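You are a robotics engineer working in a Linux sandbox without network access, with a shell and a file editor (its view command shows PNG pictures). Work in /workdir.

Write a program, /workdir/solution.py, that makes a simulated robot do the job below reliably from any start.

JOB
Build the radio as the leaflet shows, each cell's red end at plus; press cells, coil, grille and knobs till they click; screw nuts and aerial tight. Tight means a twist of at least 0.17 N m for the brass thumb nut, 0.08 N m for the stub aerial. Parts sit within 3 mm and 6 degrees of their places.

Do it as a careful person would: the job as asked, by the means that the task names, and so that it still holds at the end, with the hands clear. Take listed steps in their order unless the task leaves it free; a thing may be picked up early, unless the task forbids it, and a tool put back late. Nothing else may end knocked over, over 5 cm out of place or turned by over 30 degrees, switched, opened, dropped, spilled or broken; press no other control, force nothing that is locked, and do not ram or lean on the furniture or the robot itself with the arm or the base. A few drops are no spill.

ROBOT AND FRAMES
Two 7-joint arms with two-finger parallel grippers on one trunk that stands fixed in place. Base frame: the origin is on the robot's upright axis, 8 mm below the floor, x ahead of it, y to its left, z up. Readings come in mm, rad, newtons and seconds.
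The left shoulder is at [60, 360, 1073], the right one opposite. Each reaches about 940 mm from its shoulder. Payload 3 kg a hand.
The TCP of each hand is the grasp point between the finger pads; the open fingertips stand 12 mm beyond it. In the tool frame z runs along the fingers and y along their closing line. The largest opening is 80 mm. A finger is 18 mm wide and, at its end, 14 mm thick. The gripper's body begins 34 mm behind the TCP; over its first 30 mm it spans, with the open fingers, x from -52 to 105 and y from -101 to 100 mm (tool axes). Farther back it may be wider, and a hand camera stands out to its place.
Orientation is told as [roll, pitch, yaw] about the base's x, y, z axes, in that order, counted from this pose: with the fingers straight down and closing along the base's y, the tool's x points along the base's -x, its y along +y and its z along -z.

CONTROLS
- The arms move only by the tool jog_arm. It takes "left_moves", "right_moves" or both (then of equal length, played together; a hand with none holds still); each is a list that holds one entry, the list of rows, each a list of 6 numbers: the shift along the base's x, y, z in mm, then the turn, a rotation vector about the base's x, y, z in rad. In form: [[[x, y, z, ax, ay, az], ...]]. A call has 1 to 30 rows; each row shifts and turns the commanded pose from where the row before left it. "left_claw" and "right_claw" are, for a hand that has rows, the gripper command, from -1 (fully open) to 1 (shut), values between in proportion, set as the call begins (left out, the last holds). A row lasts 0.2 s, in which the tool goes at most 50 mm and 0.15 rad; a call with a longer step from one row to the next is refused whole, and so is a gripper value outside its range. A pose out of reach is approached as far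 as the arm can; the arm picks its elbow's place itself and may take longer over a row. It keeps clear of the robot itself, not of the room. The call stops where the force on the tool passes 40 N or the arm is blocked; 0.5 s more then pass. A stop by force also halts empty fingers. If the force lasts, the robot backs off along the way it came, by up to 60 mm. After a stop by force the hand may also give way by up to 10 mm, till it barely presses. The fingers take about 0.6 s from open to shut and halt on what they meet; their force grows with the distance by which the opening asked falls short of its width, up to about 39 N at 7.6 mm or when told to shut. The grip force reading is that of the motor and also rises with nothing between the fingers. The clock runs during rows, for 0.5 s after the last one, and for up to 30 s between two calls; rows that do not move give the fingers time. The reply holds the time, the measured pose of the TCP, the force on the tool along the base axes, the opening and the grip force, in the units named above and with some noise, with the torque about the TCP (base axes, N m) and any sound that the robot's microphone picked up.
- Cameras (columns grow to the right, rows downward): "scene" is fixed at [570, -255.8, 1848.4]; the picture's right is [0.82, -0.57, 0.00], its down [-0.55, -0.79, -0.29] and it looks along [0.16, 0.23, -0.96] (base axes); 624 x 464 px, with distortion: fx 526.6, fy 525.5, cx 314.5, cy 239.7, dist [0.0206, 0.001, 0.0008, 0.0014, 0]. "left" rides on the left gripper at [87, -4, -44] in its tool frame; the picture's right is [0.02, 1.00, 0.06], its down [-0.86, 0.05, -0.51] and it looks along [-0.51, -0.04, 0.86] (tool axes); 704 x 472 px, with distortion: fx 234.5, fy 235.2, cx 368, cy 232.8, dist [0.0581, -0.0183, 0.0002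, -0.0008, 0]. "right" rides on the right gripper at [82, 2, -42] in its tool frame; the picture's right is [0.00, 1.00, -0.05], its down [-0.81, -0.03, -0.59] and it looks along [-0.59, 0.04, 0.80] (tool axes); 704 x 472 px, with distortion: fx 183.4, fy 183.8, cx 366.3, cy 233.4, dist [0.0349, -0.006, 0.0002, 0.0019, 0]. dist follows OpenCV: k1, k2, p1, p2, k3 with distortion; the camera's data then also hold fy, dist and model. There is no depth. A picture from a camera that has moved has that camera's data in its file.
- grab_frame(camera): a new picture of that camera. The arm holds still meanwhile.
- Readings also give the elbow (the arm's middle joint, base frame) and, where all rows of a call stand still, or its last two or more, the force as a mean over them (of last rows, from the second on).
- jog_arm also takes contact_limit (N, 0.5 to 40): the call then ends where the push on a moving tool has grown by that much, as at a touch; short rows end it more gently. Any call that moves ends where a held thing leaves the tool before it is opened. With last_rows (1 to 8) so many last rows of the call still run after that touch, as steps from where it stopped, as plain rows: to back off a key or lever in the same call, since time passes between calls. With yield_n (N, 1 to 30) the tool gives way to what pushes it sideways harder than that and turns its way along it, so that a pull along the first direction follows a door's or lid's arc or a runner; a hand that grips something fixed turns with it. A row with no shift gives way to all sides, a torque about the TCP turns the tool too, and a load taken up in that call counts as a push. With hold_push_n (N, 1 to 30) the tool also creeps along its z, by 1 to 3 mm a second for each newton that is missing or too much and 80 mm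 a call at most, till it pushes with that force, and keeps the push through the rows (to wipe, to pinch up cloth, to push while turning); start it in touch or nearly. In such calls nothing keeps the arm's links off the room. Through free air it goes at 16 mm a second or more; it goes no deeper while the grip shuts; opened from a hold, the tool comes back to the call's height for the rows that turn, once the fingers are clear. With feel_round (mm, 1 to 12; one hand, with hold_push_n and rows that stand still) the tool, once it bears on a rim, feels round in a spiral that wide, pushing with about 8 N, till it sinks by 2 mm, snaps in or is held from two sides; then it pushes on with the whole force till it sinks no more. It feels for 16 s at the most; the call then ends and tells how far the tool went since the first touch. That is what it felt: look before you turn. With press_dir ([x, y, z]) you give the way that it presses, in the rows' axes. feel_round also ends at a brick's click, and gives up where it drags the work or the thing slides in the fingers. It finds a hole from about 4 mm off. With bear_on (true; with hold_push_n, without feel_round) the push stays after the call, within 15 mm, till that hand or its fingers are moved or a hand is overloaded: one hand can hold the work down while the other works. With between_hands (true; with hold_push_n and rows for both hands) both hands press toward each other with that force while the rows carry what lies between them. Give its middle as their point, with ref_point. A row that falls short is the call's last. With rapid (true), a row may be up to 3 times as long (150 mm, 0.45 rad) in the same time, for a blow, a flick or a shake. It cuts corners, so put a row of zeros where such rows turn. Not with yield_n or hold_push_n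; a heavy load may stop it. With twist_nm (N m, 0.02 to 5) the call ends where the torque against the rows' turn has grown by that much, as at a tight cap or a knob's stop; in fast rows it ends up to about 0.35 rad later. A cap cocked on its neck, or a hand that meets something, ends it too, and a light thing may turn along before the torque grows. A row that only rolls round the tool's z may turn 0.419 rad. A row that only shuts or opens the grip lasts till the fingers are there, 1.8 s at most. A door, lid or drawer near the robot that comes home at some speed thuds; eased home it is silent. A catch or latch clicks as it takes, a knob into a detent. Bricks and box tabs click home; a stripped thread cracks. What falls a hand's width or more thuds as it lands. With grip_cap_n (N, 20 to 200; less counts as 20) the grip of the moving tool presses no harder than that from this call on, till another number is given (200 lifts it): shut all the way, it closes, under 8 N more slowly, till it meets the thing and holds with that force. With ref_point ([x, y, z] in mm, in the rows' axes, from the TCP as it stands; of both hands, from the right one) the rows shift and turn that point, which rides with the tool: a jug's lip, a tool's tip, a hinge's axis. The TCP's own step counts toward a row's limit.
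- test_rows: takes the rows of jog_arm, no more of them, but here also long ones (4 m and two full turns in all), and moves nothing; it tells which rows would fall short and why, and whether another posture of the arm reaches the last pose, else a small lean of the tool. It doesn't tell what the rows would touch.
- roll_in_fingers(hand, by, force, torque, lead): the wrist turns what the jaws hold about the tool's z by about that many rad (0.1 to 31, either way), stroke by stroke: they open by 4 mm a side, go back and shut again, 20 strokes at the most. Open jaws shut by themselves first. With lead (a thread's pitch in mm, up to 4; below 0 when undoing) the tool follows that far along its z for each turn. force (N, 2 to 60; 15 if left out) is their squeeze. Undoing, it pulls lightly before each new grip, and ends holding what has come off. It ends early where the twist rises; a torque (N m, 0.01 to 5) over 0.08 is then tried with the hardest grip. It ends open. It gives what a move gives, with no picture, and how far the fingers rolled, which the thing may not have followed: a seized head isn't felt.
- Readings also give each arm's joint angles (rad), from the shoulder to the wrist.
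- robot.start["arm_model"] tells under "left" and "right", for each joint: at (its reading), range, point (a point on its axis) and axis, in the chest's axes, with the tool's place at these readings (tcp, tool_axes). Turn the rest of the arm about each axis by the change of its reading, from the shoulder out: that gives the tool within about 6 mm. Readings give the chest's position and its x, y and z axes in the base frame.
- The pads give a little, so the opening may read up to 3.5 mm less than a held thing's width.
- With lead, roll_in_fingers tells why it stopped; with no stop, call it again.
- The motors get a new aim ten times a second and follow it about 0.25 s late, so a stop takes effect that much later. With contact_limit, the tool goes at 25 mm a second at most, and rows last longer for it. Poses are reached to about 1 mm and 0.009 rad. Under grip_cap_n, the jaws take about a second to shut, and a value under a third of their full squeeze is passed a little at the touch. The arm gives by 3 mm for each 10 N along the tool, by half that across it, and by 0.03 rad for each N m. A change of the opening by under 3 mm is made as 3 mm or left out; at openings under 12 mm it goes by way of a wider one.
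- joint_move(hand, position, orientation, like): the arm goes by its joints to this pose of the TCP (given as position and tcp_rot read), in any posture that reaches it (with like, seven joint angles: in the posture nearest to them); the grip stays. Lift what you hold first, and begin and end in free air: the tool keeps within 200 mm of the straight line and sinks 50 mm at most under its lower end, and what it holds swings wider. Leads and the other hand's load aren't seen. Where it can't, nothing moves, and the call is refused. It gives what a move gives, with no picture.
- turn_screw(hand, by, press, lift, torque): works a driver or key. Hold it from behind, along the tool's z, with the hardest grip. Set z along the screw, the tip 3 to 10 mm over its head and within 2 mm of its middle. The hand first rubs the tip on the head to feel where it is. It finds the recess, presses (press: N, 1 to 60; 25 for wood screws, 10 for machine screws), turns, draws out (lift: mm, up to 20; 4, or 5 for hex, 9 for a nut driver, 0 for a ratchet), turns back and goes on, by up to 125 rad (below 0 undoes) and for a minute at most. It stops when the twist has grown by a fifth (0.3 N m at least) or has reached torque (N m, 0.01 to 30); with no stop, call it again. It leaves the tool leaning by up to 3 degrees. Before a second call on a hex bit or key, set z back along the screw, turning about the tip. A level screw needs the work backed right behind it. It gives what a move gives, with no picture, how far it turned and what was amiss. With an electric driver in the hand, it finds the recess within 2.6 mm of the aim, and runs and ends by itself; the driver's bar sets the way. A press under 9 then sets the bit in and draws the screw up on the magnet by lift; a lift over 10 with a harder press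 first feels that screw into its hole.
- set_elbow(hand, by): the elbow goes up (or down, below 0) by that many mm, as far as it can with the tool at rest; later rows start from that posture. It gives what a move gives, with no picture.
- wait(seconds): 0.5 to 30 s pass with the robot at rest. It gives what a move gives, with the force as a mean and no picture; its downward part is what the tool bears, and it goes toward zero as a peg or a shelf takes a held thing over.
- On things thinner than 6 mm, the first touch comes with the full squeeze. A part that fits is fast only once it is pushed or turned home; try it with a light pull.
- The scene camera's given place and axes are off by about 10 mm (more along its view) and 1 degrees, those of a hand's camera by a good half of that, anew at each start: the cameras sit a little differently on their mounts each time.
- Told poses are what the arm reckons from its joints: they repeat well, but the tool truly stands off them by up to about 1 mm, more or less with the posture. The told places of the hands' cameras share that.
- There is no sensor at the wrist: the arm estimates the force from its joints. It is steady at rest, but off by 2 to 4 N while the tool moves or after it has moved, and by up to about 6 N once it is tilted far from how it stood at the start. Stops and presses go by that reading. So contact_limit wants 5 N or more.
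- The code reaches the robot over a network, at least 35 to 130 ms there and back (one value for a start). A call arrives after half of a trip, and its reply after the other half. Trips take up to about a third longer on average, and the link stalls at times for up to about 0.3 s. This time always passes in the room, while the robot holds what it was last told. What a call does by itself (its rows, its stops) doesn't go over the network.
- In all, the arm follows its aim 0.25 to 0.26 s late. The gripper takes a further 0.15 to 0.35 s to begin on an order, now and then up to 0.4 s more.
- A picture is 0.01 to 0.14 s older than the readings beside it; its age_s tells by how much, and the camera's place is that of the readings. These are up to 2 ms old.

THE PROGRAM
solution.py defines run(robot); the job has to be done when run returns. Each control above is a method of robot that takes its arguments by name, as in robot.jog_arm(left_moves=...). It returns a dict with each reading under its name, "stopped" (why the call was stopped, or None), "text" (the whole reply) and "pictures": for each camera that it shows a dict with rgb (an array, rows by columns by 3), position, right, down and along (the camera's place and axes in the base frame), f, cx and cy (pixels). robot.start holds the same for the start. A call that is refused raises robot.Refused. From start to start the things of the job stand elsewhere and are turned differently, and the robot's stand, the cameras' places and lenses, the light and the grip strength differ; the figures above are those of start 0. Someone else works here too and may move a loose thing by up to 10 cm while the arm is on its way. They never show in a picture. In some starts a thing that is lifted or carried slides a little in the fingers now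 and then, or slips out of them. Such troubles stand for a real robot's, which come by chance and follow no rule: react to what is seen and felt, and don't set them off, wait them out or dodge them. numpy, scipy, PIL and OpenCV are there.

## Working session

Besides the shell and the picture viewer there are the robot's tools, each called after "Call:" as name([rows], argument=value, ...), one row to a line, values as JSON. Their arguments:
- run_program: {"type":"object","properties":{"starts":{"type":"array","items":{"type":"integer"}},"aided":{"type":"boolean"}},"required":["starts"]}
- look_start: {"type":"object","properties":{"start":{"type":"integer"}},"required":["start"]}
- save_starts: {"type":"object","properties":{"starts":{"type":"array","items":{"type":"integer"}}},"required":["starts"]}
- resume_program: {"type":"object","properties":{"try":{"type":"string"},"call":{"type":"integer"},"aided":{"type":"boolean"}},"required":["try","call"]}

Start 0 reads:
time: 0.0
left_position: [555.6, 269.7, 1034.7]
left_tcp_rot: [0.0, 0.002, 0.0]
left_wrist_force: [0.0, 0.0, 0.0]
left_ft_torque: [0.0, 0.0, 0.0]
left_opening: 79.9
left_grip_force: 0.1
left_joint angles: [0.103, -0.089, 0.077, 2.272, 0.009, 0.96, 0.175]
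left_elbow: [112.9, 348.0, 1394.8]
right_position: [494.4, -193.2, 1033.7]
right_tcp_rot: [0.0, 0.0, 0.002]
right_wrist_force: [0.0, 0.0, 0.0]
right_ft_torque: [0.0, 0.0, 0.0]
right_opening: 79.9
right_grip_force: 0.1
right_joint angles: [0.244, -0.202, 0.119, 2.398, 0.03, 0.946, 0.344]
right_elbow: [74.0, -346.2, 1399.0]
chest position: [0.1, 0.1, 1073.0]
chest axes: [[1.0, 0.0004, 0.0], [-0.0004, 1.0, 0.0], [0.0, 0.0, 1.0]]
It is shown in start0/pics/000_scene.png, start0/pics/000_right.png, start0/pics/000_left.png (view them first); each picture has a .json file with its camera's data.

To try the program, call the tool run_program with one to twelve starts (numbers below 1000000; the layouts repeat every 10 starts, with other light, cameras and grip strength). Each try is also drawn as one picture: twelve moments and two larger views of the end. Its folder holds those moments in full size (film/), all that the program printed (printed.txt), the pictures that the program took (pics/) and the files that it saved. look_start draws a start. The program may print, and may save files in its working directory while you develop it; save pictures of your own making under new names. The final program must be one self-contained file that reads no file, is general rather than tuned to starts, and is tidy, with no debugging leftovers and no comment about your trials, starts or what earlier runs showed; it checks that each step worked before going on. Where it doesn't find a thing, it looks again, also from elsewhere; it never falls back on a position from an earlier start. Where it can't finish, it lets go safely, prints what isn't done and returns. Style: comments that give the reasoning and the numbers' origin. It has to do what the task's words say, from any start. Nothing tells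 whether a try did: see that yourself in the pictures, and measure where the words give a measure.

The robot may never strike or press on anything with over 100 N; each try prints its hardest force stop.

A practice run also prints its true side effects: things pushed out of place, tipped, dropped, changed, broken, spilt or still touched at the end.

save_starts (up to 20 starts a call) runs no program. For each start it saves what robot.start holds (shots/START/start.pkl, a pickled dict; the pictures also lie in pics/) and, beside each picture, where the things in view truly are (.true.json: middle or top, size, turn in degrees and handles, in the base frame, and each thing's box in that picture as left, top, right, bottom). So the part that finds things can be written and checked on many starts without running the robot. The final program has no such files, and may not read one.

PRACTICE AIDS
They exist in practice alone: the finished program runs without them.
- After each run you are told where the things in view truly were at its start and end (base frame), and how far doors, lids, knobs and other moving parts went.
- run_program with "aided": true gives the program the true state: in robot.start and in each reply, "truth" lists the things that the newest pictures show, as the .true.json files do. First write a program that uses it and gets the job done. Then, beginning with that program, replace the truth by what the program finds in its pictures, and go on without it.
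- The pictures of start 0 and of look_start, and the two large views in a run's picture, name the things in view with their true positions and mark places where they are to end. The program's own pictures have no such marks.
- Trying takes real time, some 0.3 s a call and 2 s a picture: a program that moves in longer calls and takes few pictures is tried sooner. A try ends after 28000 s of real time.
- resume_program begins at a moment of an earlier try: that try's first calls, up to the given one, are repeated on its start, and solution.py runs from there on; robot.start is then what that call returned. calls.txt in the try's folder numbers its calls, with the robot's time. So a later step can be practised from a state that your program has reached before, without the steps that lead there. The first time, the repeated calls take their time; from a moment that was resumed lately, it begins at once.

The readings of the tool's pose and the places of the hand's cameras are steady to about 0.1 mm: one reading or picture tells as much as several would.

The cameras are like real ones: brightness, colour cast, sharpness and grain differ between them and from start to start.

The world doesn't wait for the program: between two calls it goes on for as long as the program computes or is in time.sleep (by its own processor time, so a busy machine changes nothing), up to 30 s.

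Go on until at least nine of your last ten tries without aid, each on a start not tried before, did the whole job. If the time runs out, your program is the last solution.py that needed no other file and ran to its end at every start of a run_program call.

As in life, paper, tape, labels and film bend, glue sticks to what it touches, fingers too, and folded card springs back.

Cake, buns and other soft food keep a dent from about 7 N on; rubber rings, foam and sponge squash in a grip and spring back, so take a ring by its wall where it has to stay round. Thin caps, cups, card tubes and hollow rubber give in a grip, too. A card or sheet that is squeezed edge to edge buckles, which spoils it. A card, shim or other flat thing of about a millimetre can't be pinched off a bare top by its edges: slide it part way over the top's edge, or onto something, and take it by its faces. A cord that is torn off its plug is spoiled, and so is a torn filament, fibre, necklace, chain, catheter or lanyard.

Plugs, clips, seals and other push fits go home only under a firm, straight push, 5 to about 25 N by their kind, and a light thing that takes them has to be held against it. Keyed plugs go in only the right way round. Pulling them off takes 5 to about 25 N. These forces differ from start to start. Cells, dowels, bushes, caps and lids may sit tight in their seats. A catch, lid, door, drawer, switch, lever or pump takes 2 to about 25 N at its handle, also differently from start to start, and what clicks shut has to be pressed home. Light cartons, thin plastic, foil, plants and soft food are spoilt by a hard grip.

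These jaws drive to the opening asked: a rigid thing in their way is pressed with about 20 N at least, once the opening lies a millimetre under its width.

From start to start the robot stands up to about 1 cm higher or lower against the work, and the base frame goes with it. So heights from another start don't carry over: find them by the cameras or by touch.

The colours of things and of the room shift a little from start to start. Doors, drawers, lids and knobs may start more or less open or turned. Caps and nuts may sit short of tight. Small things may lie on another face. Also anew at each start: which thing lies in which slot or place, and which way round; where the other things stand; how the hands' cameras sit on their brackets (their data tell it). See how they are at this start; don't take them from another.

```bash
cd /workdir; ls -laR . | head -50; cat start0/pics/*.json; nproc; free -g; python3 -c "import cv2, scipy, numpy; print(cv2.__version__, scipy.__version__, numpy.__version__)"; pip list 2>/dev/null
```

```text
.:
total 16
drwxr-xr-x  4 agent agent 4096 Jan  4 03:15 .
drwxr-xr-x 22 root  root  4096 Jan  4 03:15 ..
drwxr-xr-x  2 agent agent 4096 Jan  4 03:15 pics
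drwxr-xr-x  3 agent agent 4096 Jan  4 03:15 start0

./pics:
total 8
drwxr-xr-x 2 agent agent 4096 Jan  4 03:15 .
drwxr-xr-x 4 agent agent 4096 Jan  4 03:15 ..

./start0:
total 12
drwxr-xr-x 3 agent agent 4096 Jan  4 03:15 .
drwxr-xr-x 4 agent agent 4096 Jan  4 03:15 ..
drwxr-xr-x 2 agent agent 4096 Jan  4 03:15 pics

./start0/pics:
total 1476
drwxr-xr-x 2 agent agent   4096 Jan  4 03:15 .
drwxr-xr-x 3 agent agent   4096 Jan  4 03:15 ..
-rw-r--r-- 1 agent agent    276 Jan  1  1970 000_left.json
-rw-r--r-- 1 agent agent 487007 Jan  1  1970 000_left.png
-rw-r--r-- 1 agent agent    274 Jan  1  1970 000_right.json
-rw-r--r-- 1 agent agent 525640 Jan  1  1970 000_right.png
-rw-r--r-- 1 agent agent    273 Jan  1  1970 000_scene.json
-rw-r--r-- 1 agent agent 474940 Jan  1  1970 000_scene.png
{"position": [469.0, 266.4, 1078.7], "right": [-0.0214, 0.9983, -0.0552], "down": [0.8619, 0.0463, 0.505], "along": [0.5067, -0.0367, -0.8614], "f": 234.5, "cx": 368.0, "cy": 232.8, "fy": 235.2, "dist": [0.0581, -0.0183, 0.0002, -0.0008, 0], "model": "radial", "age_s": 0.106}{"position": [411.8, -191.9, 1076.8], "right": [0.0011, 0.9988, 0.0489], "down": [0.8065, -0.0297, 0.5905], "along": [0.5913, 0.0388, -0.8056], "f": 183.4, "cx": 366.3, "cy": 233.4, "fy": 183.8, "dist": [0.0349, -0.006, 0.0002, 0.0019, 0], "model": "radial", "age_s": 0.114}{"position": [570.0, -255.8, 1848.4], "right": [0.8215, -0.5702, 0.0], "down": [-0.5464, -0.7873, -0.2857], "along": [0.1629, 0.2347, -0.9583], "f": 526.6, "cx": 314.5, "cy": 239.7, "fy": 525.5, "dist": [0.0206, 0.001, 0.0008, 0.0014, 0], "model": "radial", "age_s": 0.102}2
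               total        used        free      shared  buff/cache   available
Mem:               3           0           3           0           0           3
Swap:              0           0           0
4.12.0 1.16.1 2.3.5
```

View /workdir/start0/pics/000_scene.png

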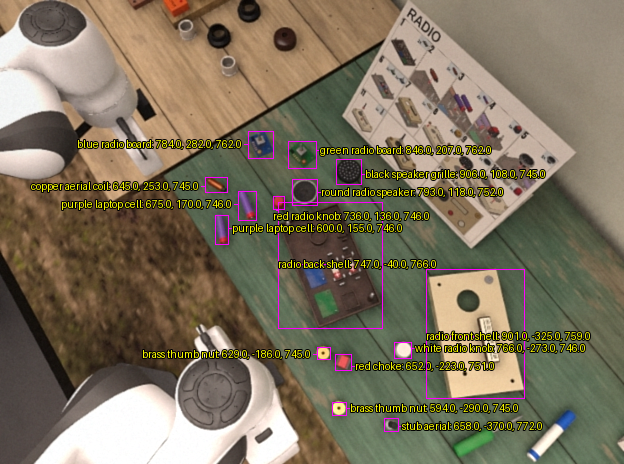

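View /workdir/start0/pics/000_right.png

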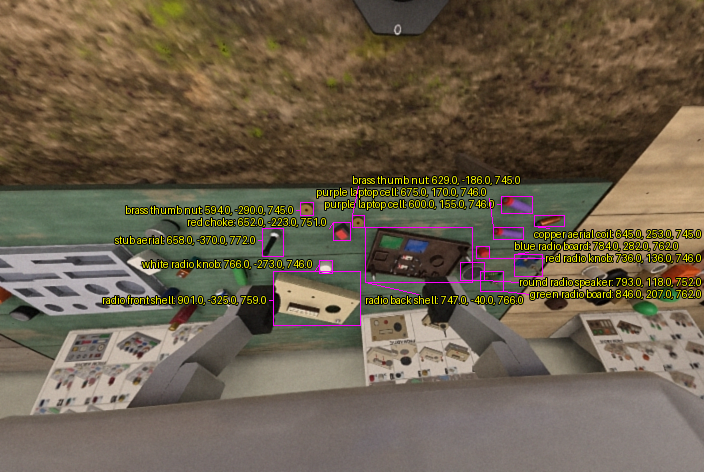

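View /workdir/start0/pics/000_left.png

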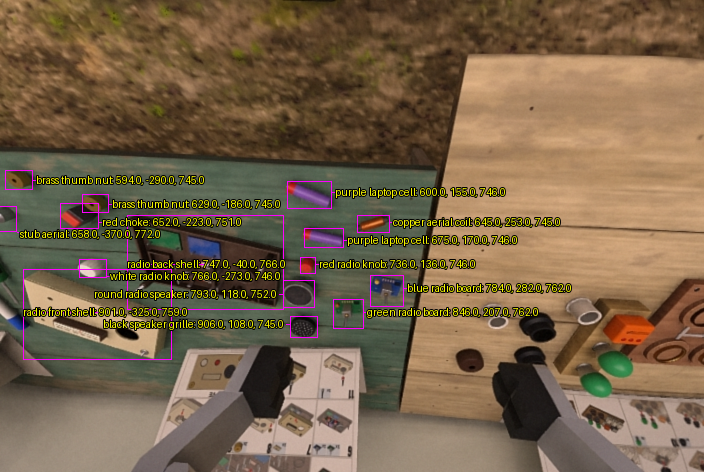

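Call:
save_starts(starts=[0,1,2,3,4,5,6,7,8,9,10,11,12,13,14,15,16,17,18,19])

```text
shots/0: start.pkl, pics/000_scene.true.json, pics/000_right.true.json, pics/000_left.true.json
shots/1: start.pkl, pics/000_scene.true.json, pics/000_right.true.json, pics/000_left.true.json
shots/2: start.pkl, pics/000_scene.true.json, pics/000_right.true.json, pics/000_left.true.json
shots/3: start.pkl, pics/000_scene.true.json, pics/000_right.true.json, pics/000_left.true.json
shots/4: start.pkl, pics/000_scene.true.json, pics/000_right.true.json, pics/000_left.true.json
shots/5: start.pkl, pics/000_scene.true.json, pics/000_right.true.json, pics/000_left.true.json
shots/6: start.pkl, pics/000_scene.true.json, pics/000_right.true.json, pics/000_left.true.json
shots/7: start.pkl, pics/000_scene.true.json, pics/000_right.true.json, pics/000_left.true.json
shots/8: start.pkl, pics/000_scene.true.json, pics/000_right.true.json, pics/000_left.true.json
shots/9: start.pkl, pics/000_scene.true.json, pics/000_right.true.json, pics/000_left.true.json
shots/10: start.pkl, pics/000_scene.true.json, pics/000_right.true.json, pics/000_left.true.json
shots/11: start.pkl, pics/000_scene.true.json, pics/000_right.true.json, pics/000_left.true.json
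shots/12: start.pkl, pics/000_scene.true.json, pics/000_right.true.json, pics/000_left.true.json
shots/13: start.pkl, pics/000_scene.true.json, pics/000_right.true.json, pics/000_left.true.json
shots/14: start.pkl, pics/000_scene.true.json, pics/000_right.true.json, pics/000_left.true.json
shots/15: start.pkl, pics/000_scene.true.json, pics/000_right.true.json, pics/000_left.true.json
shots/16: start.pkl, pics/000_scene.true.json, pics/000_right.true.json, pics/000_left.true.json
shots/17: start.pkl, pics/000_scene.true.json, pics/000_right.true.json, pics/000_left.true.json
shots/18: start.pkl, pics/000_scene.true.json, pics/000_right.true.json, pics/000_left.true.json
shots/19: start.pkl, pics/000_scene.true.json, pics/000_right.true.json, pics/000_left.true.json
```

Call:
look_start(start=1)

```text
time: 0.0
left_position: [576.2, 345.8, 1034.1]
left_tcp_rot: [0.0, 0.0, 0.0]
left_wrist_force: [0.0, 0.0, 0.0]
left_ft_torque: [0.0, 0.0, 0.0]
left_opening: 80.0
left_grip_force: 0.1
left_joint angles: [0.031, -0.051, -0.003, 2.231, 0.0, 0.962, 0.028]
left_elbow: [126.1, 358.2, 1393.2]
right_position: [675.4, -109.4, 1077.6]
right_tcp_rot: [0.0, 0.0, 0.0]
right_wrist_force: [0.0, 0.0, 0.0]
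right_ft_torque: [0.0, 0.0, 0.0]
right_opening: 80.0
right_grip_force: 0.1
right_joint angles: [0.318, 0.358, 0.082, 1.569, -0.031, 1.216, 0.405]
right_elbow: [236.1, -294.9, 1340.1]
chest position: [0.1, 0.1, 1073.1]
chest axes: [[1.0, 0.0, 0.0], [0.0, 1.0, 0.0], [0.0, 0.0, 1.0]]
pictures: runs/002_start1/pics/000_scene.png, runs/002_start1/pics/000_right.png, runs/002_start1/pics/000_left.png
```

```bash
cd /workdir; ls shots/0 shots/0/pics; python3 -c "
import json
for s in (0,1):
    d=json.load(open(f'shots/{s}/pics/000_scene.true.json'))
    print(type(d))
    for t in (d if isinstance(d,list) else d.items()): print(t)
"
python3 -c "
import pickle
d=pickle.load(open('/workdir/shots/0/start.pkl','rb'))
for k,v in d.items():
    if k!='pictures': print(k,v)
print({k:{a:(b if a!='rgb' else b.shape) for a,b in v.items()} for k,v in d['pictures'].items()})
"
```

```text
shots/0:
pics
start.pkl

shots/0/pics:
000_left.json
000_left.png
000_left.true.json
000_right.json
000_right.png
000_right.true.json
000_scene.json
000_scene.png
000_scene.true.json
<class 'dict'>
('time_s', 0.0)
('things', [{'name': 'radio back shell', 'centre': [747.0, -40.0, 766.0], 'size': [240.0, 140.0, 57.0], 'yaw': -104.0, 'tilt': 0, 'foot_top_z': [737.0, 794.0], 'box': [278, 202, 382, 328]}, {'name': 'red choke', 'centre': [652.0, -223.0, 751.0], 'size': [28.0, 24.0, 27.0], 'yaw': 122.0, 'tilt': 0, 'foot_top_z': [737.0, 764.0], 'box': [335, 354, 351, 370]}, {'name': 'round radio speaker', 'centre': [793.0, 118.0, 752.0], 'size': [56.0, 56.0, 29.0], 'yaw': -81.0, 'tilt': 0, 'foot_top_z': [737.0, 766.0], 'box': [292, 179, 317, 205]}, {'name': 'blue radio board', 'centre': [784.0, 282.0, 762.0], 'size': [56.0, 40.0, 50.0], 'yaw': -101.0, 'tilt': 0, 'foot_top_z': [737.0, 787.0], 'box': [248, 131,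 273, 158]}, {'name': 'green radio board', 'centre': [846.0, 207.0, 762.0], 'size': [56.0, 40.0, 50.0], 'yaw': -83.0, 'tilt': 0, 'foot_top_z': [737.0, 787.0], 'box': [288, 141, 316, 168]}, {'name': 'radio front shell', 'centre': [901.0, -325.0, 759.0], 'size': [240.0, 140.0, 44.0], 'yaw': -118.0, 'tilt': 0, 'foot_top_z': [737.0, 781.0], 'box': [426, 269, 524, 398]}, {'name': 'copper aerial coil', 'centre': [645.0, 253.0, 745.0], 'size': [52.0, 15.0, 15.0], 'yaw': -68.0, 'tilt': 0, 'foot_top_z': [737.0, 753.0], 'box': [205, 177, 227, 192]}, {'name': 'purple laptop cell', 'centre': [600.0, 155.0, 746.0], 'size': [65.0, 17.0, 17.0], 'yaw': -112.0, 'tilt': 0, 'foot_top_z': [737.0, 755.0], 'box': [215, 215, 228, 244]}, {'name': 'purple laptop cell', 'centre': [675.0, 170.0, 746.0], 'size': [65.0, 17.0, 17.0], 'yaw': -102.0, 'tilt': 0, 'foot_top_z': [737.0, 755.0], 'box': [238, 191, 256, 220]}, {'name': 'brass thumb nut', 'centre': [629.0, -186.0, 745.0], 'size': [25.0, 25.0, 15.0], 'yaw': -92.0, 'tilt': 0, 'foot_top_z': [737.0, 752.0], 'box': [317, 347, 330, 359]}, {'name': 'brass thumb nut', 'centre': [594.0, -290.0, 745.0], 'size': [25.0, 25.0, 15.0], 'yaw': -104.0, 'tilt': 0, 'foot_top_z': [737.0, 752.0], 'box': [332, 402, 346, 415]}, {'name': 'black speaker grille', 'centre': [906.0, 108.0, 745.0], 'size': [56.0, 56.0, 16.0], 'yaw': -114.0, 'tilt': 0, 'foot_top_z': [737.0, 753.0], 'box': [336, 159, 361, 184]}, {'name': 'red radio knob', 'centre': [736.0, 136.0, 746.0], 'size': [24.0, 24.0, 18.0], 'yaw': -97.0, 'tilt': 0, 'foot_top_z': [737.0, 755.0], 'box': [273, 196, 284, 209]}, {'name': 'white radio knob', 'centre': [766.0, -273.0, 746.0], 'size': [32.0, 32.0, 18.0], 'yaw': -51.0, 'tilt': 0, 'foot_top_z': [737.0, 755.0], 'box': [394, 342, 411, 358]}, {'name': 'stub aerial',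 'centre': [658.0, -370.0, 772.0], 'size': [23.0, 23.0, 70.0], 'yaw': -116.0, 'tilt': 0, 'foot_top_z': [737.0, 807.0], 'box': [384, 418, 398, 431]}])
<class 'dict'>
('time_s', 0.0)
('things', [{'name': 'radio back shell', 'centre': [792.0, 18.0, 761.0], 'size': [240.0, 140.0, 57.0], 'yaw': -107.0, 'tilt': 0, 'foot_top_z': [732.0, 789.0], 'box': [292, 167, 368, 257]}, {'name': 'red choke', 'centre': [742.0, -220.0, 746.0], 'size': [28.0, 24.0, 27.0], 'yaw': 34.0, 'tilt': 0, 'foot_top_z': [732.0, 759.0]}, {'name': 'round radio speaker', 'centre': [802.0, 250.0, 747.0], 'size': [56.0, 56.0, 29.0], 'yaw': -89.0, 'tilt': 0, 'foot_top_z': [732.0, 761.0], 'box': [267, 130, 293, 156]}, {'name': 'blue radio board', 'centre': [743.0, 330.0, 757.0], 'size': [56.0, 40.0, 50.0], 'yaw': -69.0, 'tilt': 0, 'foot_top_z': [732.0, 782.0], 'box': [222, 123, 253, 149]}, {'name': 'green radio board', 'centre': [843.0, 332.0, 757.0], 'size': [56.0, 40.0, 50.0], 'yaw': -126.0, 'tilt': 0, 'foot_top_z': [732.0, 782.0], 'box': [264, 99, 282, 123]}, {'name': 'radio front shell', 'centre': [867.0, -260.0, 754.0], 'size': [240.0, 140.0, 44.0], 'yaw': -79.0, 'tilt': 0, 'foot_top_z': [732.0, 776.0], 'box': [428, 249, 539, 382]}, {'name': 'copper aerial coil', 'centre': [596.0, -109.0, 740.0], 'size': [52.0, 15.0, 15.0], 'yaw': 83.0, 'tilt': 0, 'foot_top_z': [732.0, 748.0]}, {'name': 'purple laptop cell', 'centre': [577.0, 107.0, 741.0], 'size': [65.0, 17.0, 17.0], 'yaw': 110.0, 'tilt': 0, 'foot_top_z': [732.0, 750.0], 'box': [222, 247, 237, 261]}, {'name': 'purple laptop cell', 'centre': [669.0, 302.0, 741.0], 'size': [65.0, 17.0, 17.0], 'yaw': -89.0, 'tilt': 0, 'foot_top_z': [732.0, 750.0], 'box': [205, 150, 230, 177]}, {'name': 'brass thumb nut', 'centre': [581.0, 284.0, 740.0], 'size': [25.0, 25.0,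 15.0], 'yaw': -76.0, 'tilt': 0, 'foot_top_z': [732.0, 747.0], 'box': [182, 187, 194, 199]}, {'name': 'brass thumb nut', 'centre': [672.0, -138.0, 740.0], 'size': [25.0, 25.0, 15.0], 'yaw': -60.0, 'tilt': 0, 'foot_top_z': [732.0, 747.0]}, {'name': 'black speaker grille', 'centre': [889.0, 253.0, 740.0], 'size': [56.0, 56.0, 16.0], 'yaw': -84.0, 'tilt': 0, 'foot_top_z': [732.0, 748.0], 'box': [298, 110, 323, 135]}, {'name': 'red radio knob', 'centre': [648.0, 232.0, 741.0], 'size': [24.0, 24.0, 18.0], 'yaw': -102.0, 'tilt': 0, 'foot_top_z': [732.0, 750.0], 'box': [223, 187, 235, 199]}, {'name': 'white radio knob', 'centre': [642.0, -248.0, 741.0], 'size': [32.0, 32.0, 18.0], 'yaw': -76.0, 'tilt': 0, 'foot_top_z': [732.0, 750.0], 'box': [365, 375, 381, 388]}, {'name': 'stub aerial', 'centre': [663.0, -320.0, 767.0], 'size': [23.0, 23.0, 70.0], 'yaw': -57.0, 'tilt': 0, 'foot_top_z': [732.0, 802.0], 'box': [399, 396, 417, 410]}, {'name': 'porcelain lamp holder', 'centre': [736.0, 548.0, 747.0], 'size': [40.0, 40.0, 30.0], 'yaw': -123.0, 'tilt': 0, 'foot_top_z': [732.0, 762.0], 'box': [166, 55, 186, 76]}])
stopped None
text time: 0.0
left_position: [555.6, 269.7, 1034.7]
left_tcp_rot: [0.0, 0.002, 0.0]
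left_wrist_force: [0.0, 0.0, 0.0]
left_ft_torque: [0.0, 0.0, 0.0]
left_opening: 79.9
left_grip_force: 0.1
left_joint angles: [0.103, -0.089, 0.077, 2.272, 0.009, 0.96, 0.175]
left_elbow: [112.9, 348.0, 1394.8]
right_position: [494.4, -193.2, 1033.7]
right_tcp_rot: [0.0, 0.0, 0.002]
right_wrist_force: [0.0, 0.0, 0.0]
right_ft_torque: [0.0, 0.0, 0.0]
right_opening: 79.9
right_grip_force: 0.1
right_joint angles: [0.244, -0.202, 0.119, 2.398, 0.03, 0.946, 0.344]
right_elbow: [74.0, -346.2, 1399.0]
chest position: [0.1, 0.1, 1073.0]
chest axes: [[1.0, 0.0004, 0.0], [-0.0004, 1.0, 0.0], [0.0, 0.0, 1.0]]
time 0.0
left_position [555.6, 269.7, 1034.7]
left_tcp_rot [0.0, 0.002, 0.0]
left_wrist_force [0.0, 0.0, 0.0]
left_ft_torque [0.0, 0.0, 0.0]
left_opening 79.9
left_grip_force 0.1
left_joint angles [0.103, -0.089, 0.077, 2.272, 0.009, 0.96, 0.175]
left_elbow [112.9, 348.0, 1394.8]
right_position [494.4, -193.2, 1033.7]
right_tcp_rot [0.0, 0.0, 0.002]
right_wrist_force [0.0, 0.0, 0.0]
right_ft_torque [0.0, 0.0, 0.0]
right_opening 79.9
right_grip_force 0.1
right_joint angles [0.244, -0.202, 0.119, 2.398, 0.03, 0.946, 0.344]
right_elbow [74.0, -346.2, 1399.0]
chest position [0.1, 0.1, 1073.0]
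chest axes [[1.0, 0.0004, 0.0], [-0.0004, 1.0, 0.0], [0.0, 0.0, 1.0]]
arm_model {'left': {'at': [0.10245, -0.08849, 0.07697, 2.27155, 0.00908, 0.95958, 0.17418], 'range': [[-2.86234, 2.86234], [-1.72788, 1.72788], [-2.86234, 2.86234], [0.10472, 3.03687], [-2.86234, 2.86234], [-0.57596, 3.12414], [-3.64774, 2.07694]], 'point': [[60.0, 360.0, 0.0], [60.0, 360.0, 0.0], [32.2, 362.9, 314.8], [113.1, 348.2, 322.0], [469.1, 284.8, 168.7], [469.1, 284.8, 168.7], [555.6, 269.5, 61.6]], 'axis': [[0.0, 0.0, -1.0], [0.1022, 0.9948, 0.0], [0.0879, -0.009, -0.9961], [0.1782, 0.984, 0.0068], [-0.8058, 0.1419, 0.575], [0.173, 0.9849, -0.0007], [0.0015, 0.0004, 1.0]], 'slides': [False, False, False, False, False, False, False], 'tcp': [555.5, 269.4, -38.4], 'tool_axes': [[-1.0, -0.0003, 0.0015], [-0.0003, 1.0, -0.0004], [-0.0015, -0.0004, -1.0]]}, 'right': {'at': [0.24365, -0.20211, 0.11938, 2.39756, 0.02915, 0.94527, 0.34296], 'range': [[-2.86234, 2.86234], [-1.72788, 1.72788], [-2.86234, 2.86234], [0.10472, 3.03687], [-2.86234, 2.86234], [-0.57596, 3.12414], [-3.64774, 2.07694]], 'point': [[60.0, -360.0, 0.0], [60.0, -360.0, 0.0], [-1.6, -375.3, 309.6], [73.9, -346.4, 326.0], [411.6, -223.1, 167.9], [411.6, -223.1, 167.9], [494.5, -193.5, 60.9]], 'axis': [[0.0, 0.0, 1.0], [-0.2413, 0.9705, 0.0], [-0.1949, -0.0484, 0.9796], [-0.3528, 0.9354, -0.0239], [0.7632, 0.2729, -0.5858], [-0.3369, 0.9415, -0.0003], [-0.0002, -0.0004, -1.0]], 'slides': [False, False, False, False, False, False, False], 'tcp': [494.5, -193.5, -39.1], 'tool_axes': [[-1.0, -0.0007, 0.0002], [-0.0007, 1.0, -0.0004], [-0.0002, -0.0004, -1.0]]}}
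{'scene': {'position': array([ 570. , -255.8, 1848.4]), 'right': array([ 0.8215, -0.5702,  0.    ]), 'down': array([-0.5464, -0.7873, -0.2857]), 'along': array([ 0.1629,  0.2347, -0.9583]), 'f': 526.6, 'cx': 314.5, 'cy': 239.7, 'fy': 525.5, 'dist': array([0.0206, 0.001 , 0.0008, 0.0014, 0.    ]), 'model': 'radial', 'age_s': 0.102, 'rgb': (464, 624, 3)}, 'right': {'position': array([ 411.8, -191.9, 1076.8]), 'right': array([0.0011, 0.9988, 0.0489]), 'down': array([ 0.8065, -0.0297,  0.5905]), 'along': array([ 0.5913,  0.0388, -0.8056]), 'f': 183.4, 'cx': 366.3, 'cy': 233.4, 'fy': 183.8, 'dist': array([ 0.0349, -0.006 ,  0.0002,  0.0019,  0.    ]), 'model': 'radial', 'age_s': 0.114, 'rgb': (472, 704, 3)}, 'left': {'position': array([ 469. ,  266.4, 1078.7]), 'right': array([-0.0214,  0.9983, -0.0552]), 'down': array([0.8619, 0.0463, 0.505 ]), 'along': array([ 0.5067, -0.0367, -0.8614]), 'f': 234.5, 'cx': 368.0, 'cy': 232.8, 'fy': 235.2, 'dist': array([ 0.0581, -0.0183,  0.0002, -0.0008,  0.    ]), 'model': 'radial', 'age_s': 0.106, 'rgb': (472, 704, 3)}}
```

View /workdir/runs/002_start1/pics/000_scene.png

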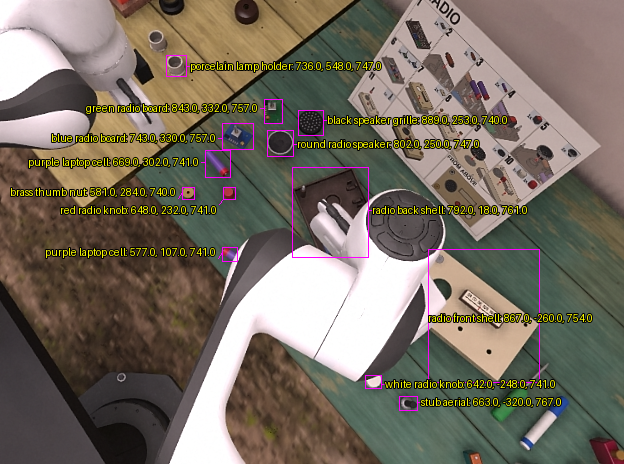

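```bash
cd /workdir; cat > lay.py <<'E'
import json,pickle
for s in range(20):
    th={}
    for c in ('scene','left','right'):
        for t in json.load(open(f'shots/{s}/pics/000_{c}.true.json'))['things']:
            th[(t['name'],tuple(t['centre']))]=t
    d=pickle.load(open(f'shots/{s}/start.pkl','rb'))
    print('==',s,d['left_position'],d['right_position'],d['pictures']['scene']['position'],[ (k,v['rgb'].shape,v['f']) for k,v in d['pictures'].items()])
    if s<10 or s==10:
      print('; '.join(f"{t['name'].replace('radio ','')} {[int(x) for x in t['centre']]} y{int(t['yaw'])}"+(f" tilt{t['tilt']}" if t['tilt'] else '') for t in th.values()))
E
python3 lay.py
```

```text
== 0 [555.6, 269.7, 1034.7] [494.4, -193.2, 1033.7] [ 570.  -255.8 1848.4] [('scene', (464, 624, 3), 526.6), ('right', (472, 704, 3), 183.4), ('left', (472, 704, 3), 234.5)]
back shell [747, -40, 766] y-104; red choke [652, -223, 751] y122; round speaker [793, 118, 752] y-81; blue board [784, 282, 762] y-101; green board [846, 207, 762] y-83; front shell [901, -325, 759] y-118; copper aerial coil [645, 253, 745] y-68; purple laptop cell [600, 155, 746] y-112; purple laptop cell [675, 170, 746] y-102; brass thumb nut [629, -186, 745] y-92; brass thumb nut [594, -290, 745] y-104; black speaker grille [906, 108, 745] y-114; red knob [736, 136, 746] y-97; white knob [766, -273, 746] y-51; stub aerial [658, -370, 772] y-116
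== 1 [576.2, 345.8, 1034.1] [675.4, -109.4, 1077.6] [ 519.1 -140.3 1813. ] [('scene', (464, 624, 3), 522.2), ('right', (472, 704, 3), 221.1), ('left', (472, 704, 3), 187.3)]
back shell [792, 18, 761] y-107; red choke [742, -220, 746] y34; round speaker [802, 250, 747] y-89; blue board [743, 330, 757] y-69; green board [843, 332, 757] y-126; front shell [867, -260, 754] y-79; copper aerial coil [596, -109, 740] y83; purple laptop cell [577, 107, 741] y110; purple laptop cell [669, 302, 741] y-89; brass thumb nut [581, 284, 740] y-76; brass thumb nut [672, -138, 740] y-60; black speaker grille [889, 253, 740] y-84; red knob [648, 232, 741] y-102; white knob [642, -248, 741] y-76; stub aerial [663, -320, 767] y-57; porcelain lamp holder [736, 548, 747] y-123
== 2 [534.0, 294.4, 995.8] [507.5, -190.7, 1017.7] [ 510.4 -253.5 1788. ] [('scene', (464, 624, 3), 523.1), ('right', (472, 704, 3), 232.4), ('left', (472, 704, 3), 205.0)]
back shell [731, -1, 765] y-85; red choke [693, -159, 750] y-68; round speaker [779, 185, 751] y-90; blue board [754, 301, 761] y-78; green board [847, 336, 761] y-76; front shell [839, -281, 758] y-89; copper aerial coil [613, 127, 744] y-76; purple laptop cell [587, 253, 745] y-105; purple laptop cell [699, 273, 745] y-75; brass thumb nut [593, -164, 744] y-81; brass thumb nut [677, -230, 744] y-106; black speaker grille [872, 194, 744] y-73; red knob [713, -212, 745] y-110; white knob [683, 156, 745] y-61; stub aerial [597, -308, 771] y-114; teal block battery [639, -471, 760] y-58
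== 3 [519.8, 334.8, 1071.4] [604.5, -172.3, 1044.1] [ 452.7  190.  1751.2] [('scene', (464, 624, 3), 631.1), ('right', (472, 704, 3), 212.8), ('left', (472, 704, 3), 217.4)]
back shell [669, 46, 764] y-90; red choke [729, -127, 749] y85; round speaker [776, 247, 750] y-75; blue board [767, 341, 760] y-93; green board [890, 303, 760] y-67; front shell [846, -239, 757] y-82; copper aerial coil [684, 348, 743] y101; purple laptop cell [556, 332, 744] y-86; purple laptop cell [565, 135, 744] y80; brass thumb nut [810, -52, 743] y-110; brass thumb nut [627, -225, 743] y-41; black speaker grille [817, 184, 743] y-64; red knob [634, -152, 744] y-97; white knob [670, 250, 744] y-95; stub aerial [632, -297, 770] y-121; porcelain lamp holder [697, 588, 750] y-142
== 4 [584.5, 319.1, 996.5] [607.6, -173.8, 976.1] [ 450.  -257.2 2143.6] [('scene', (464, 624, 3), 643.8), ('right', (472, 704, 3), 207.9), ('left', (472, 704, 3), 215.2)]
back shell [771, -98, 761] y-83; red choke [617, -169, 747] y42; round speaker [807, 117, 748] y-90; blue board [903, 231, 758] y-74; green board [763, 229, 758] y-123; front shell [853, -377, 755] y-92; copper aerial coil [677, 230, 741] y-114; purple laptop cell [696, 117, 742] y84; purple laptop cell [609, 154, 742] y88; brass thumb nut [613, -218, 741] y-81; brass thumb nut [635, -278, 741] y-86; black speaker grille [894, 141, 741] y-99; red knob [735, 63, 742] y-100; white knob [727, -332, 742] y-104; stub aerial [613, -330, 768] y-108; porcelain lamp holder [794, 454, 748] y-52
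== 5 [648.5, 219.6, 1008.2] [496.4, -253.4, 1052.0] [ 504.4 -204.9 1818.5] [('scene', (464, 624, 3), 630.0), ('right', (472, 704, 3), 250.8), ('left', (472, 704, 3), 246.6)]
back shell [729, -70, 753] y-87; red choke [726, -253, 739] y141; round speaker [869, 49, 740] y-84; blue board [758, 221, 750] y-44; green board [841, 244, 750] y-95; front shell [922, -328, 747] y-80; copper aerial coil [607, -324, 733] y15; purple laptop cell [604, 183, 734] y-126; purple laptop cell [670, 212, 734] y-83; brass thumb nut [587, -151, 733] y-96; brass thumb nut [636, 87, 733] y-105; black speaker grille [890, 154, 733] y-93; red knob [742, 89, 734] y-52; white knob [643, -219, 734] y-110; stub aerial [739, -405, 760] y-95; porcelain lamp holder [814, 488, 740] y-58
== 6 [591.9, 354.6, 1071.1] [606.7, -239.6, 999.7] [ 348.1  109.1 1795.3] [('scene', (464, 624, 3), 459.8), ('right', (472, 704, 3), 233.7), ('left', (472, 704, 3), 261.0)]
back shell [659, -7, 764] y-76; red choke [529, -186, 749] y-61; round speaker [752, 199, 750] y-90; blue board [915, 137, 760] y-99; green board [720, 322, 760] y-79; front shell [770, -268, 757] y-73; copper aerial coil [554, 246, 743] y76; purple laptop cell [670, 270, 744] y111; purple laptop cell [589, 180, 744] y-97; brass thumb nut [573, -69, 743] y-120; brass thumb nut [518, -239, 743] y-70; black speaker grille [836, 71, 743] y-90; red knob [526, 33, 744] y-83; white knob [638, -212, 744] y-119; stub aerial [644, -308, 770] y-114; teal block battery [615, -504, 759] y-56
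== 7 [554.2, 102.6, 973.8] [538.4, -380.5, 1064.6] [ 601.   224.4 1775.6] [('scene', (464, 624, 3), 421.8), ('right', (472, 704, 3), 230.8), ('left', (472, 704, 3), 291.4)]
back shell [804, -55, 761] y-82; red choke [656, -88, 746] y-106; round speaker [742, 112, 747] y-69; blue board [776, 261, 757] y-68; green board [904, 241, 757] y-80; front shell [874, -351, 754] y-105; copper aerial coil [662, -188, 740] y177; purple laptop cell [616, 131, 741] y-93; purple laptop cell [653, 232, 741] y-22; brass thumb nut [636, -256, 740] y-62; brass thumb nut [686, 126, 740] y-105; black speaker grille [854, 126, 740] y-102; red knob [761, -258, 741] y-95; white knob [670, 44, 741] y-91; stub aerial [710, -328, 767] y-133; teal block battery [709, -549, 756] y-121
== 8 [626.2, 305.3, 1041.2] [651.1, -203.3, 1019.4] [ 495.    97.2 1778. ] [('scene', (464, 624, 3), 465.2), ('right', (472, 704, 3), 213.1), ('left', (472, 704, 3), 225.5)]
back shell [708, 21, 755] y-80; red choke [643, -170, 740] y-92; round speaker [763, 207, 741] y-92; blue board [880, 256, 751] y-93; green board [816, 330, 751] y-58; front shell [799, -242, 748] y-84; copper aerial coil [577, -125, 734] y-164; purple laptop cell [516, 265, 735] y-85; purple laptop cell [641, 304, 735] y-28; brass thumb nut [588, 163, 734] y-69; brass thumb nut [566, -167, 734] y-93; black speaker grille [837, 112, 734] y-61; red knob [619, -253, 735] y-101; white knob [629, 195, 735] y-67; stub aerial [575, -283, 761] y-117; green screwdriver [800, -446, 738] y-6
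== 9 [597.1, 251.3, 1008.0] [610.4, -213.5, 1051.0] [ 356.    20.3 2165.4] [('scene', (464, 624, 3), 643.8), ('right', (472, 704, 3), 206.5), ('left', (472, 704, 3), 238.3)]
back shell [725, 78, 765] y-102; red choke [602, -75, 750] y-79; round speaker [781, 242, 751] y-101; blue board [928, 292, 761] y63; green board [844, 351, 761] y87; front shell [857, -258, 758] y-109; copper aerial coil [605, 85, 744] y-84; purple laptop cell [549, 342, 745] y-91; purple laptop cell [653, 316, 745] y-33; brass thumb nut [579, -147, 744] y-91; brass thumb nut [666, -210, 744] y-85; black speaker grille [861, 200, 744] y-62; red knob [637, -177, 745] y-79; white knob [705, 254, 745] y-116; stub aerial [693, -268, 771] y-51; green screwdriver [854, -421, 748] y6
== 10 [516.8, 258.2, 1045.8] [560.4, -211.2, 1075.7] [ 536.4  261.8 1798.7] [('scene', (464, 624, 3), 510.1), ('right', (472, 704, 3), 260.4), ('left', (472, 704, 3), 283.1)]
back shell [747, -40, 766] y-104; red choke [652, -223, 751] y122; round speaker [793, 118, 752] y-81; blue board [784, 282, 762] y-101; green board [846, 207, 762] y-83; front shell [901, -325, 759] y-118; copper aerial coil [645, 253, 745] y-68; purple laptop cell [600, 155, 746] y-112; purple laptop cell [675, 170, 746] y-102; brass thumb nut [629, -186, 745] y-92; brass thumb nut [594, -290, 745] y-104; black speaker grille [906, 108, 745] y-114; red knob [736, 136, 746] y-97; white knob [766, -273, 746] y-51; stub aerial [658, -370, 772] y-116
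== 11 [546.8, 328.5, 1051.8] [534.4, -138.7, 1003.0] [ 535.3  208.8 1794. ] [('scene', (464, 624, 3), 448.3), ('right', (472, 704, 3), 204.8), ('left', (472, 704, 3), 186.5)]
== 12 [626.4, 255.8, 1001.6] [594.6, -243.6, 1053.7] [ 469.5   34.  1807.9] [('scene', (464, 624, 3), 499.1), ('right', (472, 704, 3), 230.0), ('left', (472, 704, 3), 228.1)]
== 13 [527.5, 343.2, 1020.4] [629.1, -160.6, 1008.4] [ 461.9  269.2 1731.8] [('scene', (464, 624, 3), 618.7), ('right', (472, 704, 3), 216.9), ('left', (472, 704, 3), 181.8)]
== 14 [584.9, 226.9, 1061.6] [646.4, -194.8, 972.3] [ 604.7  223.4 1747.5] [('scene', (464, 624, 3), 504.8), ('right', (472, 704, 3), 210.2), ('left', (472, 704, 3), 221.7)]
== 15 [621.4, 189.4, 1064.7] [486.5, -293.0, 969.1] [ 408.3 -323.1 1770.4] [('scene', (464, 624, 3), 562.0), ('right', (472, 704, 3), 254.8), ('left', (472, 704, 3), 268.8)]
== 16 [608.7, 255.8, 1075.9] [578.0, -247.6, 985.5] [ 376.3  867.  1053.1] [('scene', (464, 624, 3), 618.7), ('right', (472, 704, 3), 247.7), ('left', (472, 704, 3), 222.3)]
== 17 [640.2, 235.9, 976.6] [458.3, -279.9, 1046.0] [ 365.3 -115.8 1766. ] [('scene', (464, 624, 3), 529.9), ('right', (472, 704, 3), 172.7), ('left', (472, 704, 3), 233.0)]
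== 18 [604.7, 246.2, 1036.5] [593.7, -279.1, 992.4] [ 468.3   66.6 1776.7] [('scene', (464, 624, 3), 474.7), ('right', (472, 704, 3), 281.1), ('left', (472, 704, 3), 211.2)]
== 19 [637.3, 233.6, 1012.0] [563.6, -245.4, 1074.6] [ 535.7 -181.4 1829.9] [('scene', (464, 624, 3), 487.4), ('right', (472, 704, 3), 202.4), ('left', (472, 704, 3), 171.7)]
```

```bash
cd /workdir; mkdir -p v; python3 -c "
import cv2,numpy as np
ims=[cv2.imread(f'shots/{s}/pics/000_scene.png') for s in (3,5,16,12)]
o=np.vstack([np.hstack(ims[:2]),np.hstack(ims[2:])])
cv2.imwrite('v/a.png',cv2.resize(o,None,fx=1.4,fy=1.4,interpolation=cv2.INTER_CUBIC))
"
```

```text
(no output)
```

View /workdir/v/a.png

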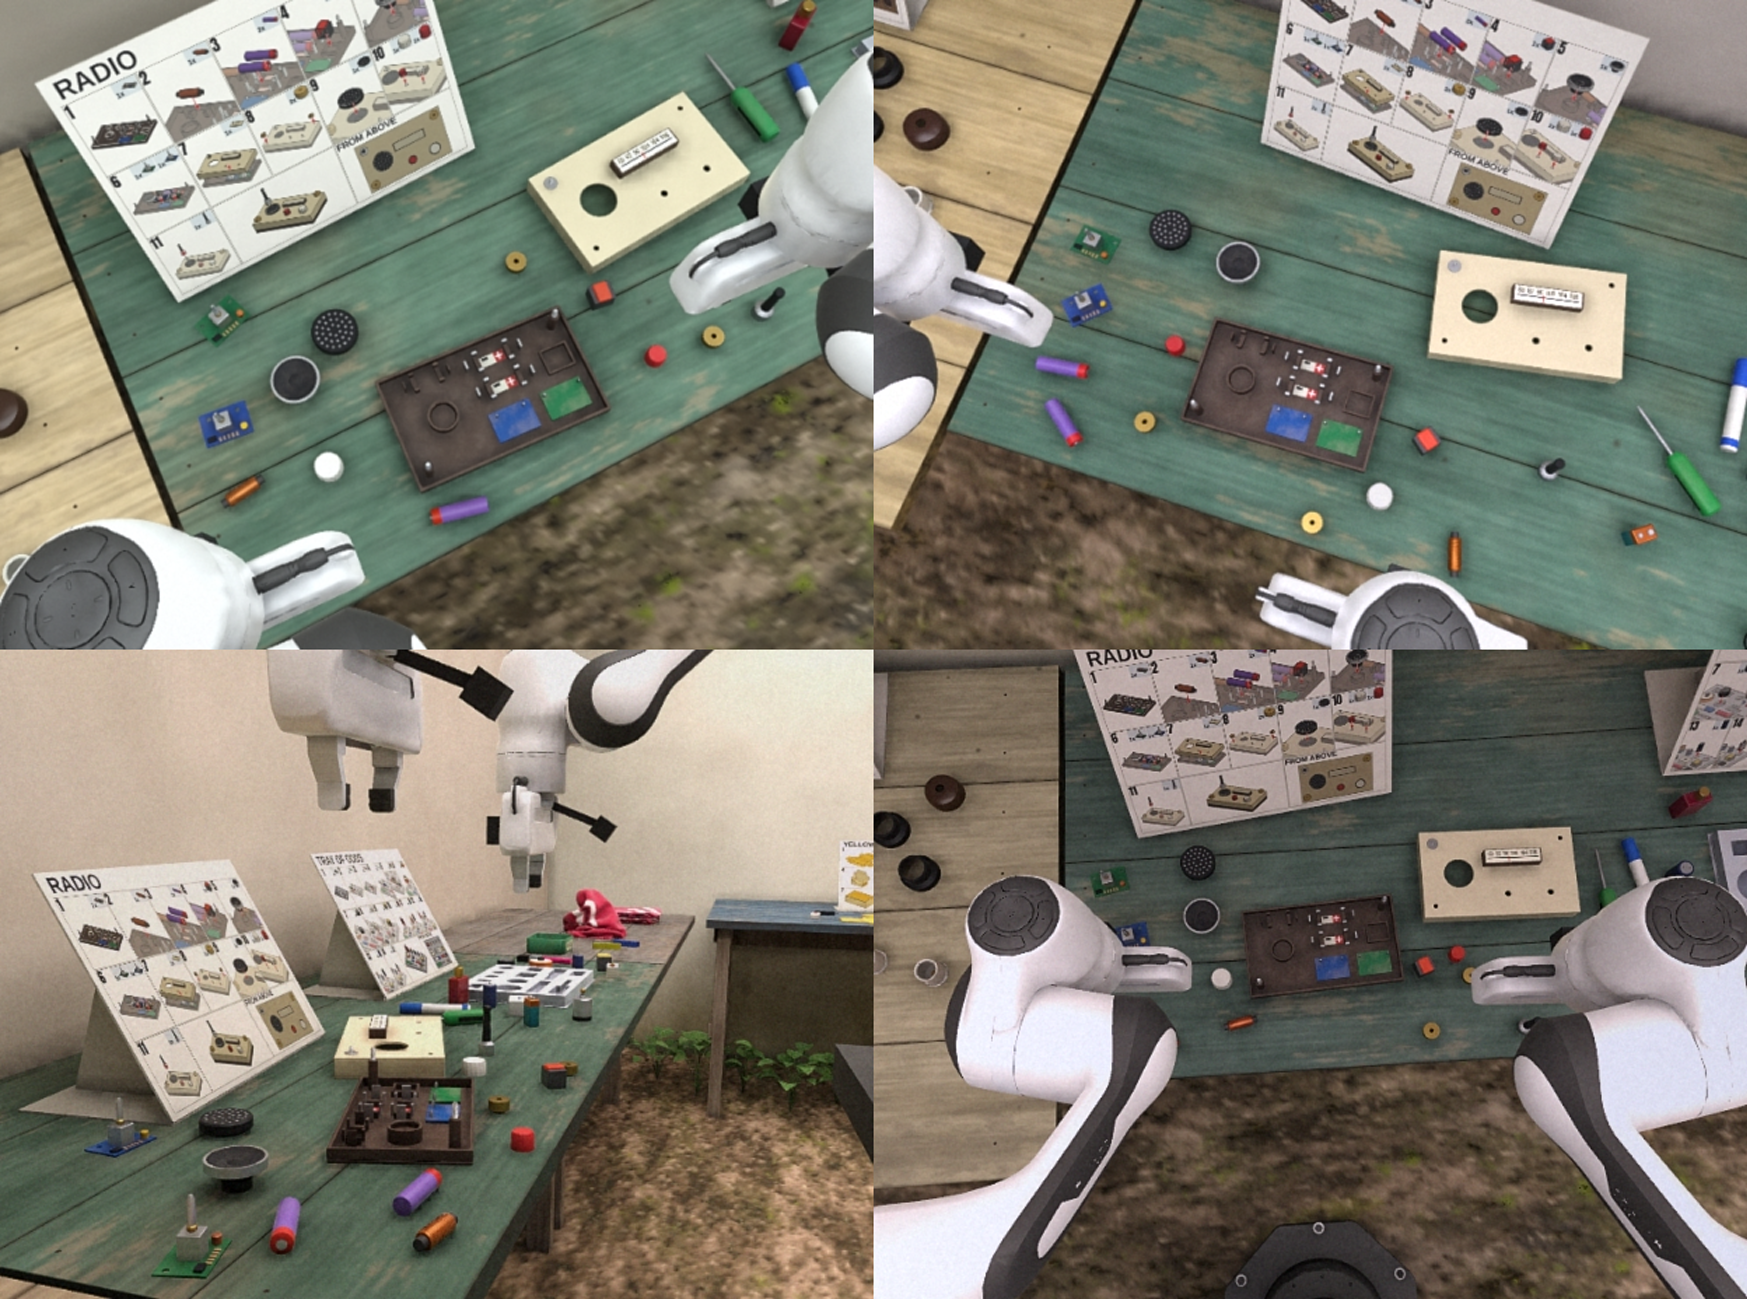

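```bash
cd /workdir; cat > devlib.py <<'E'
import json, numpy as np, cv2, pickle, glob
def loadpic(path):
    j=json.load(open(path.replace('.png','.json')))
    p={k:(np.array(v) if isinstance(v,list) else v) for k,v in j.items()}
    p['rgb']=cv2.imread(path)[:,:,::-1].copy()
    return p
def K(p): return np.array([[p['f'],0,p['cx']],[0,p['fy'],p['cy']],[0,0,1.]])
def Rc(p): return np.array([p['right'],p['down'],p['along']],float)
def ray(p,uv):
    uv=np.array(uv,float).reshape(-1,1,2)
    n=cv2.undistortPoints(uv,K(p),np.array(p['dist'],float)).reshape(-1,2)
    d=np.c_[n,np.ones(len(n))]@Rc(p)
    return d/np.linalg.norm(d,axis=1)[:,None]
def onz(p,uv,z):
    d=ray(p,uv); return p['position']+d*((z-p['position'][2])/d[:,2])[:,None]
def proj(p,X):
    X=np.array(X,float); sh=X.shape[:-1]
    c=(X.reshape(-1,3)-p['position'])@Rc(p).T
    x=c[:,0]/c[:,2];y=c[:,1]/c[:,2]; r=x*x+y*y
    k1,k2,p1,p2,k3=p['dist']
    s=1+k1*r+k2*r*r+k3*r**3
    xd=x*s+2*p1*x*y+p2*(r+2*x*x); yd=y*s+p1*(r+2*y*y)+2*p2*x*y
    return np.c_[p['f']*xd+p['cx'],p['fy']*yd+p['cy']].reshape(sh+(2,))
E
python3 -c "
from devlib import *
p=loadpic('shots/0/pics/000_scene.png')
print(onz(p,[(343,115),(471,247)],737))
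for z in (900,930,960,990): print(z,onz(p,[(411,0),(575,148)],z))
"
```

```text
[[ 990.32630191  231.65483274  737.        ]
 [1030.57170565 -192.37616849  737.        ]]
900 [[1211.70014582  303.31604319  900.        ]
 [1259.937005   -160.43818367  900.        ]]
930 [[1191.40174391  285.62996001  930.        ]
 [1238.11276402 -163.45468988  930.        ]]
960 [[1171.10334199  267.94387682  960.        ]
 [1216.28852303 -166.47119609  960.        ]]
990 [[1150.80494008  250.25779363  990.        ]
 [1194.46428205 -169.4877023   990.        ]]
```

```bash
cd /workdir; cat > ex_base.py <<'E'
import numpy as np, cv2, json
from scipy.spatial.transform import Rotation as Rot
R0=np.diag([-1.,1,-1])
def rpy2R(r): return Rot.from_euler('xyz',r).as_matrix()@R0
def R2rpy(R): return Rot.from_matrix(R@R0).as_euler('xyz')
class B:
    def __init__(s,robot):
        s.r=robot; s.st=robot.start
    def pose(s,h): return np.array(s.st[h+'_position'],float), rpy2R(s.st[h+'_tcp_rot'])
    def rows(s,h,p,R,step=45,astep=0.14):
        p0,Ra=s.pose(h); d=np.array(p)-p0; w=Rot.from_matrix(R@Ra.T).as_rotvec()
        n=int(max(1,np.ceil(np.linalg.norm(d)/step),np.ceil(np.linalg.norm(w)/astep)))
        return [list(map(float,np.r_[d,w]/n))]*n
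    def go(s,h,p,R,step=45,**kw):
        rows=s.rows(h,p,R,step)
        for i in range(0,len(rows),30):
            s.st=s.r.jog_arm(**{h+'_moves':[rows[i:i+30]]},**kw)
        q,Q=s.pose(h)
        print('go',h,np.round(p,1),'->',q,'aerr',round(Rot.from_matrix(R@Q.T).magnitude(),3),s.st['stopped'],'F',s.st[h+'_wrist_force'],'t',s.st['time'])
        return s.st
    def pic(s,c):
        r=s.r.grab_frame(camera=c); return r['pictures'][c]
E
cat ex_base.py > solution.py; cat >> solution.py <<'E'
def run(robot):
    b=B(robot)
    for p,pitch in (((850,360,760),0),((900,108,760),0),((906,108,750),-0.5),((906,108,750),-0.8),((750,-160,790),0),((900,300,760),0)):
        rows=b.rows('left',p,rpy2R([0,pitch,0]),step=1000,astep=10)
        r=robot.test_rows(left_moves=[rows]); print(p,pitch,r['text']); print(r.keys())
    for y,z,x in ((190,1040,960),(60,1040,940),(190,930,920),(60,930,910)):
        r=b.go('left',(x,y,z),rpy2R([0,-0.6,-0.15]))
        print(r['text']); print(r.keys(), r['pictures'].keys())
        b.pic('left')
    b.go('left',(600,300,1000),rpy2R([0,0,0]))
    for y,z,x in ((-150,1040,960),(-40,1040,920),(-140,930,920),(-20,930,890)):
        r=b.go('right',(x,y,z),rpy2R([0,-0.6,0.15]))
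        b.pic('right')
E
```

```text
(no output)
```

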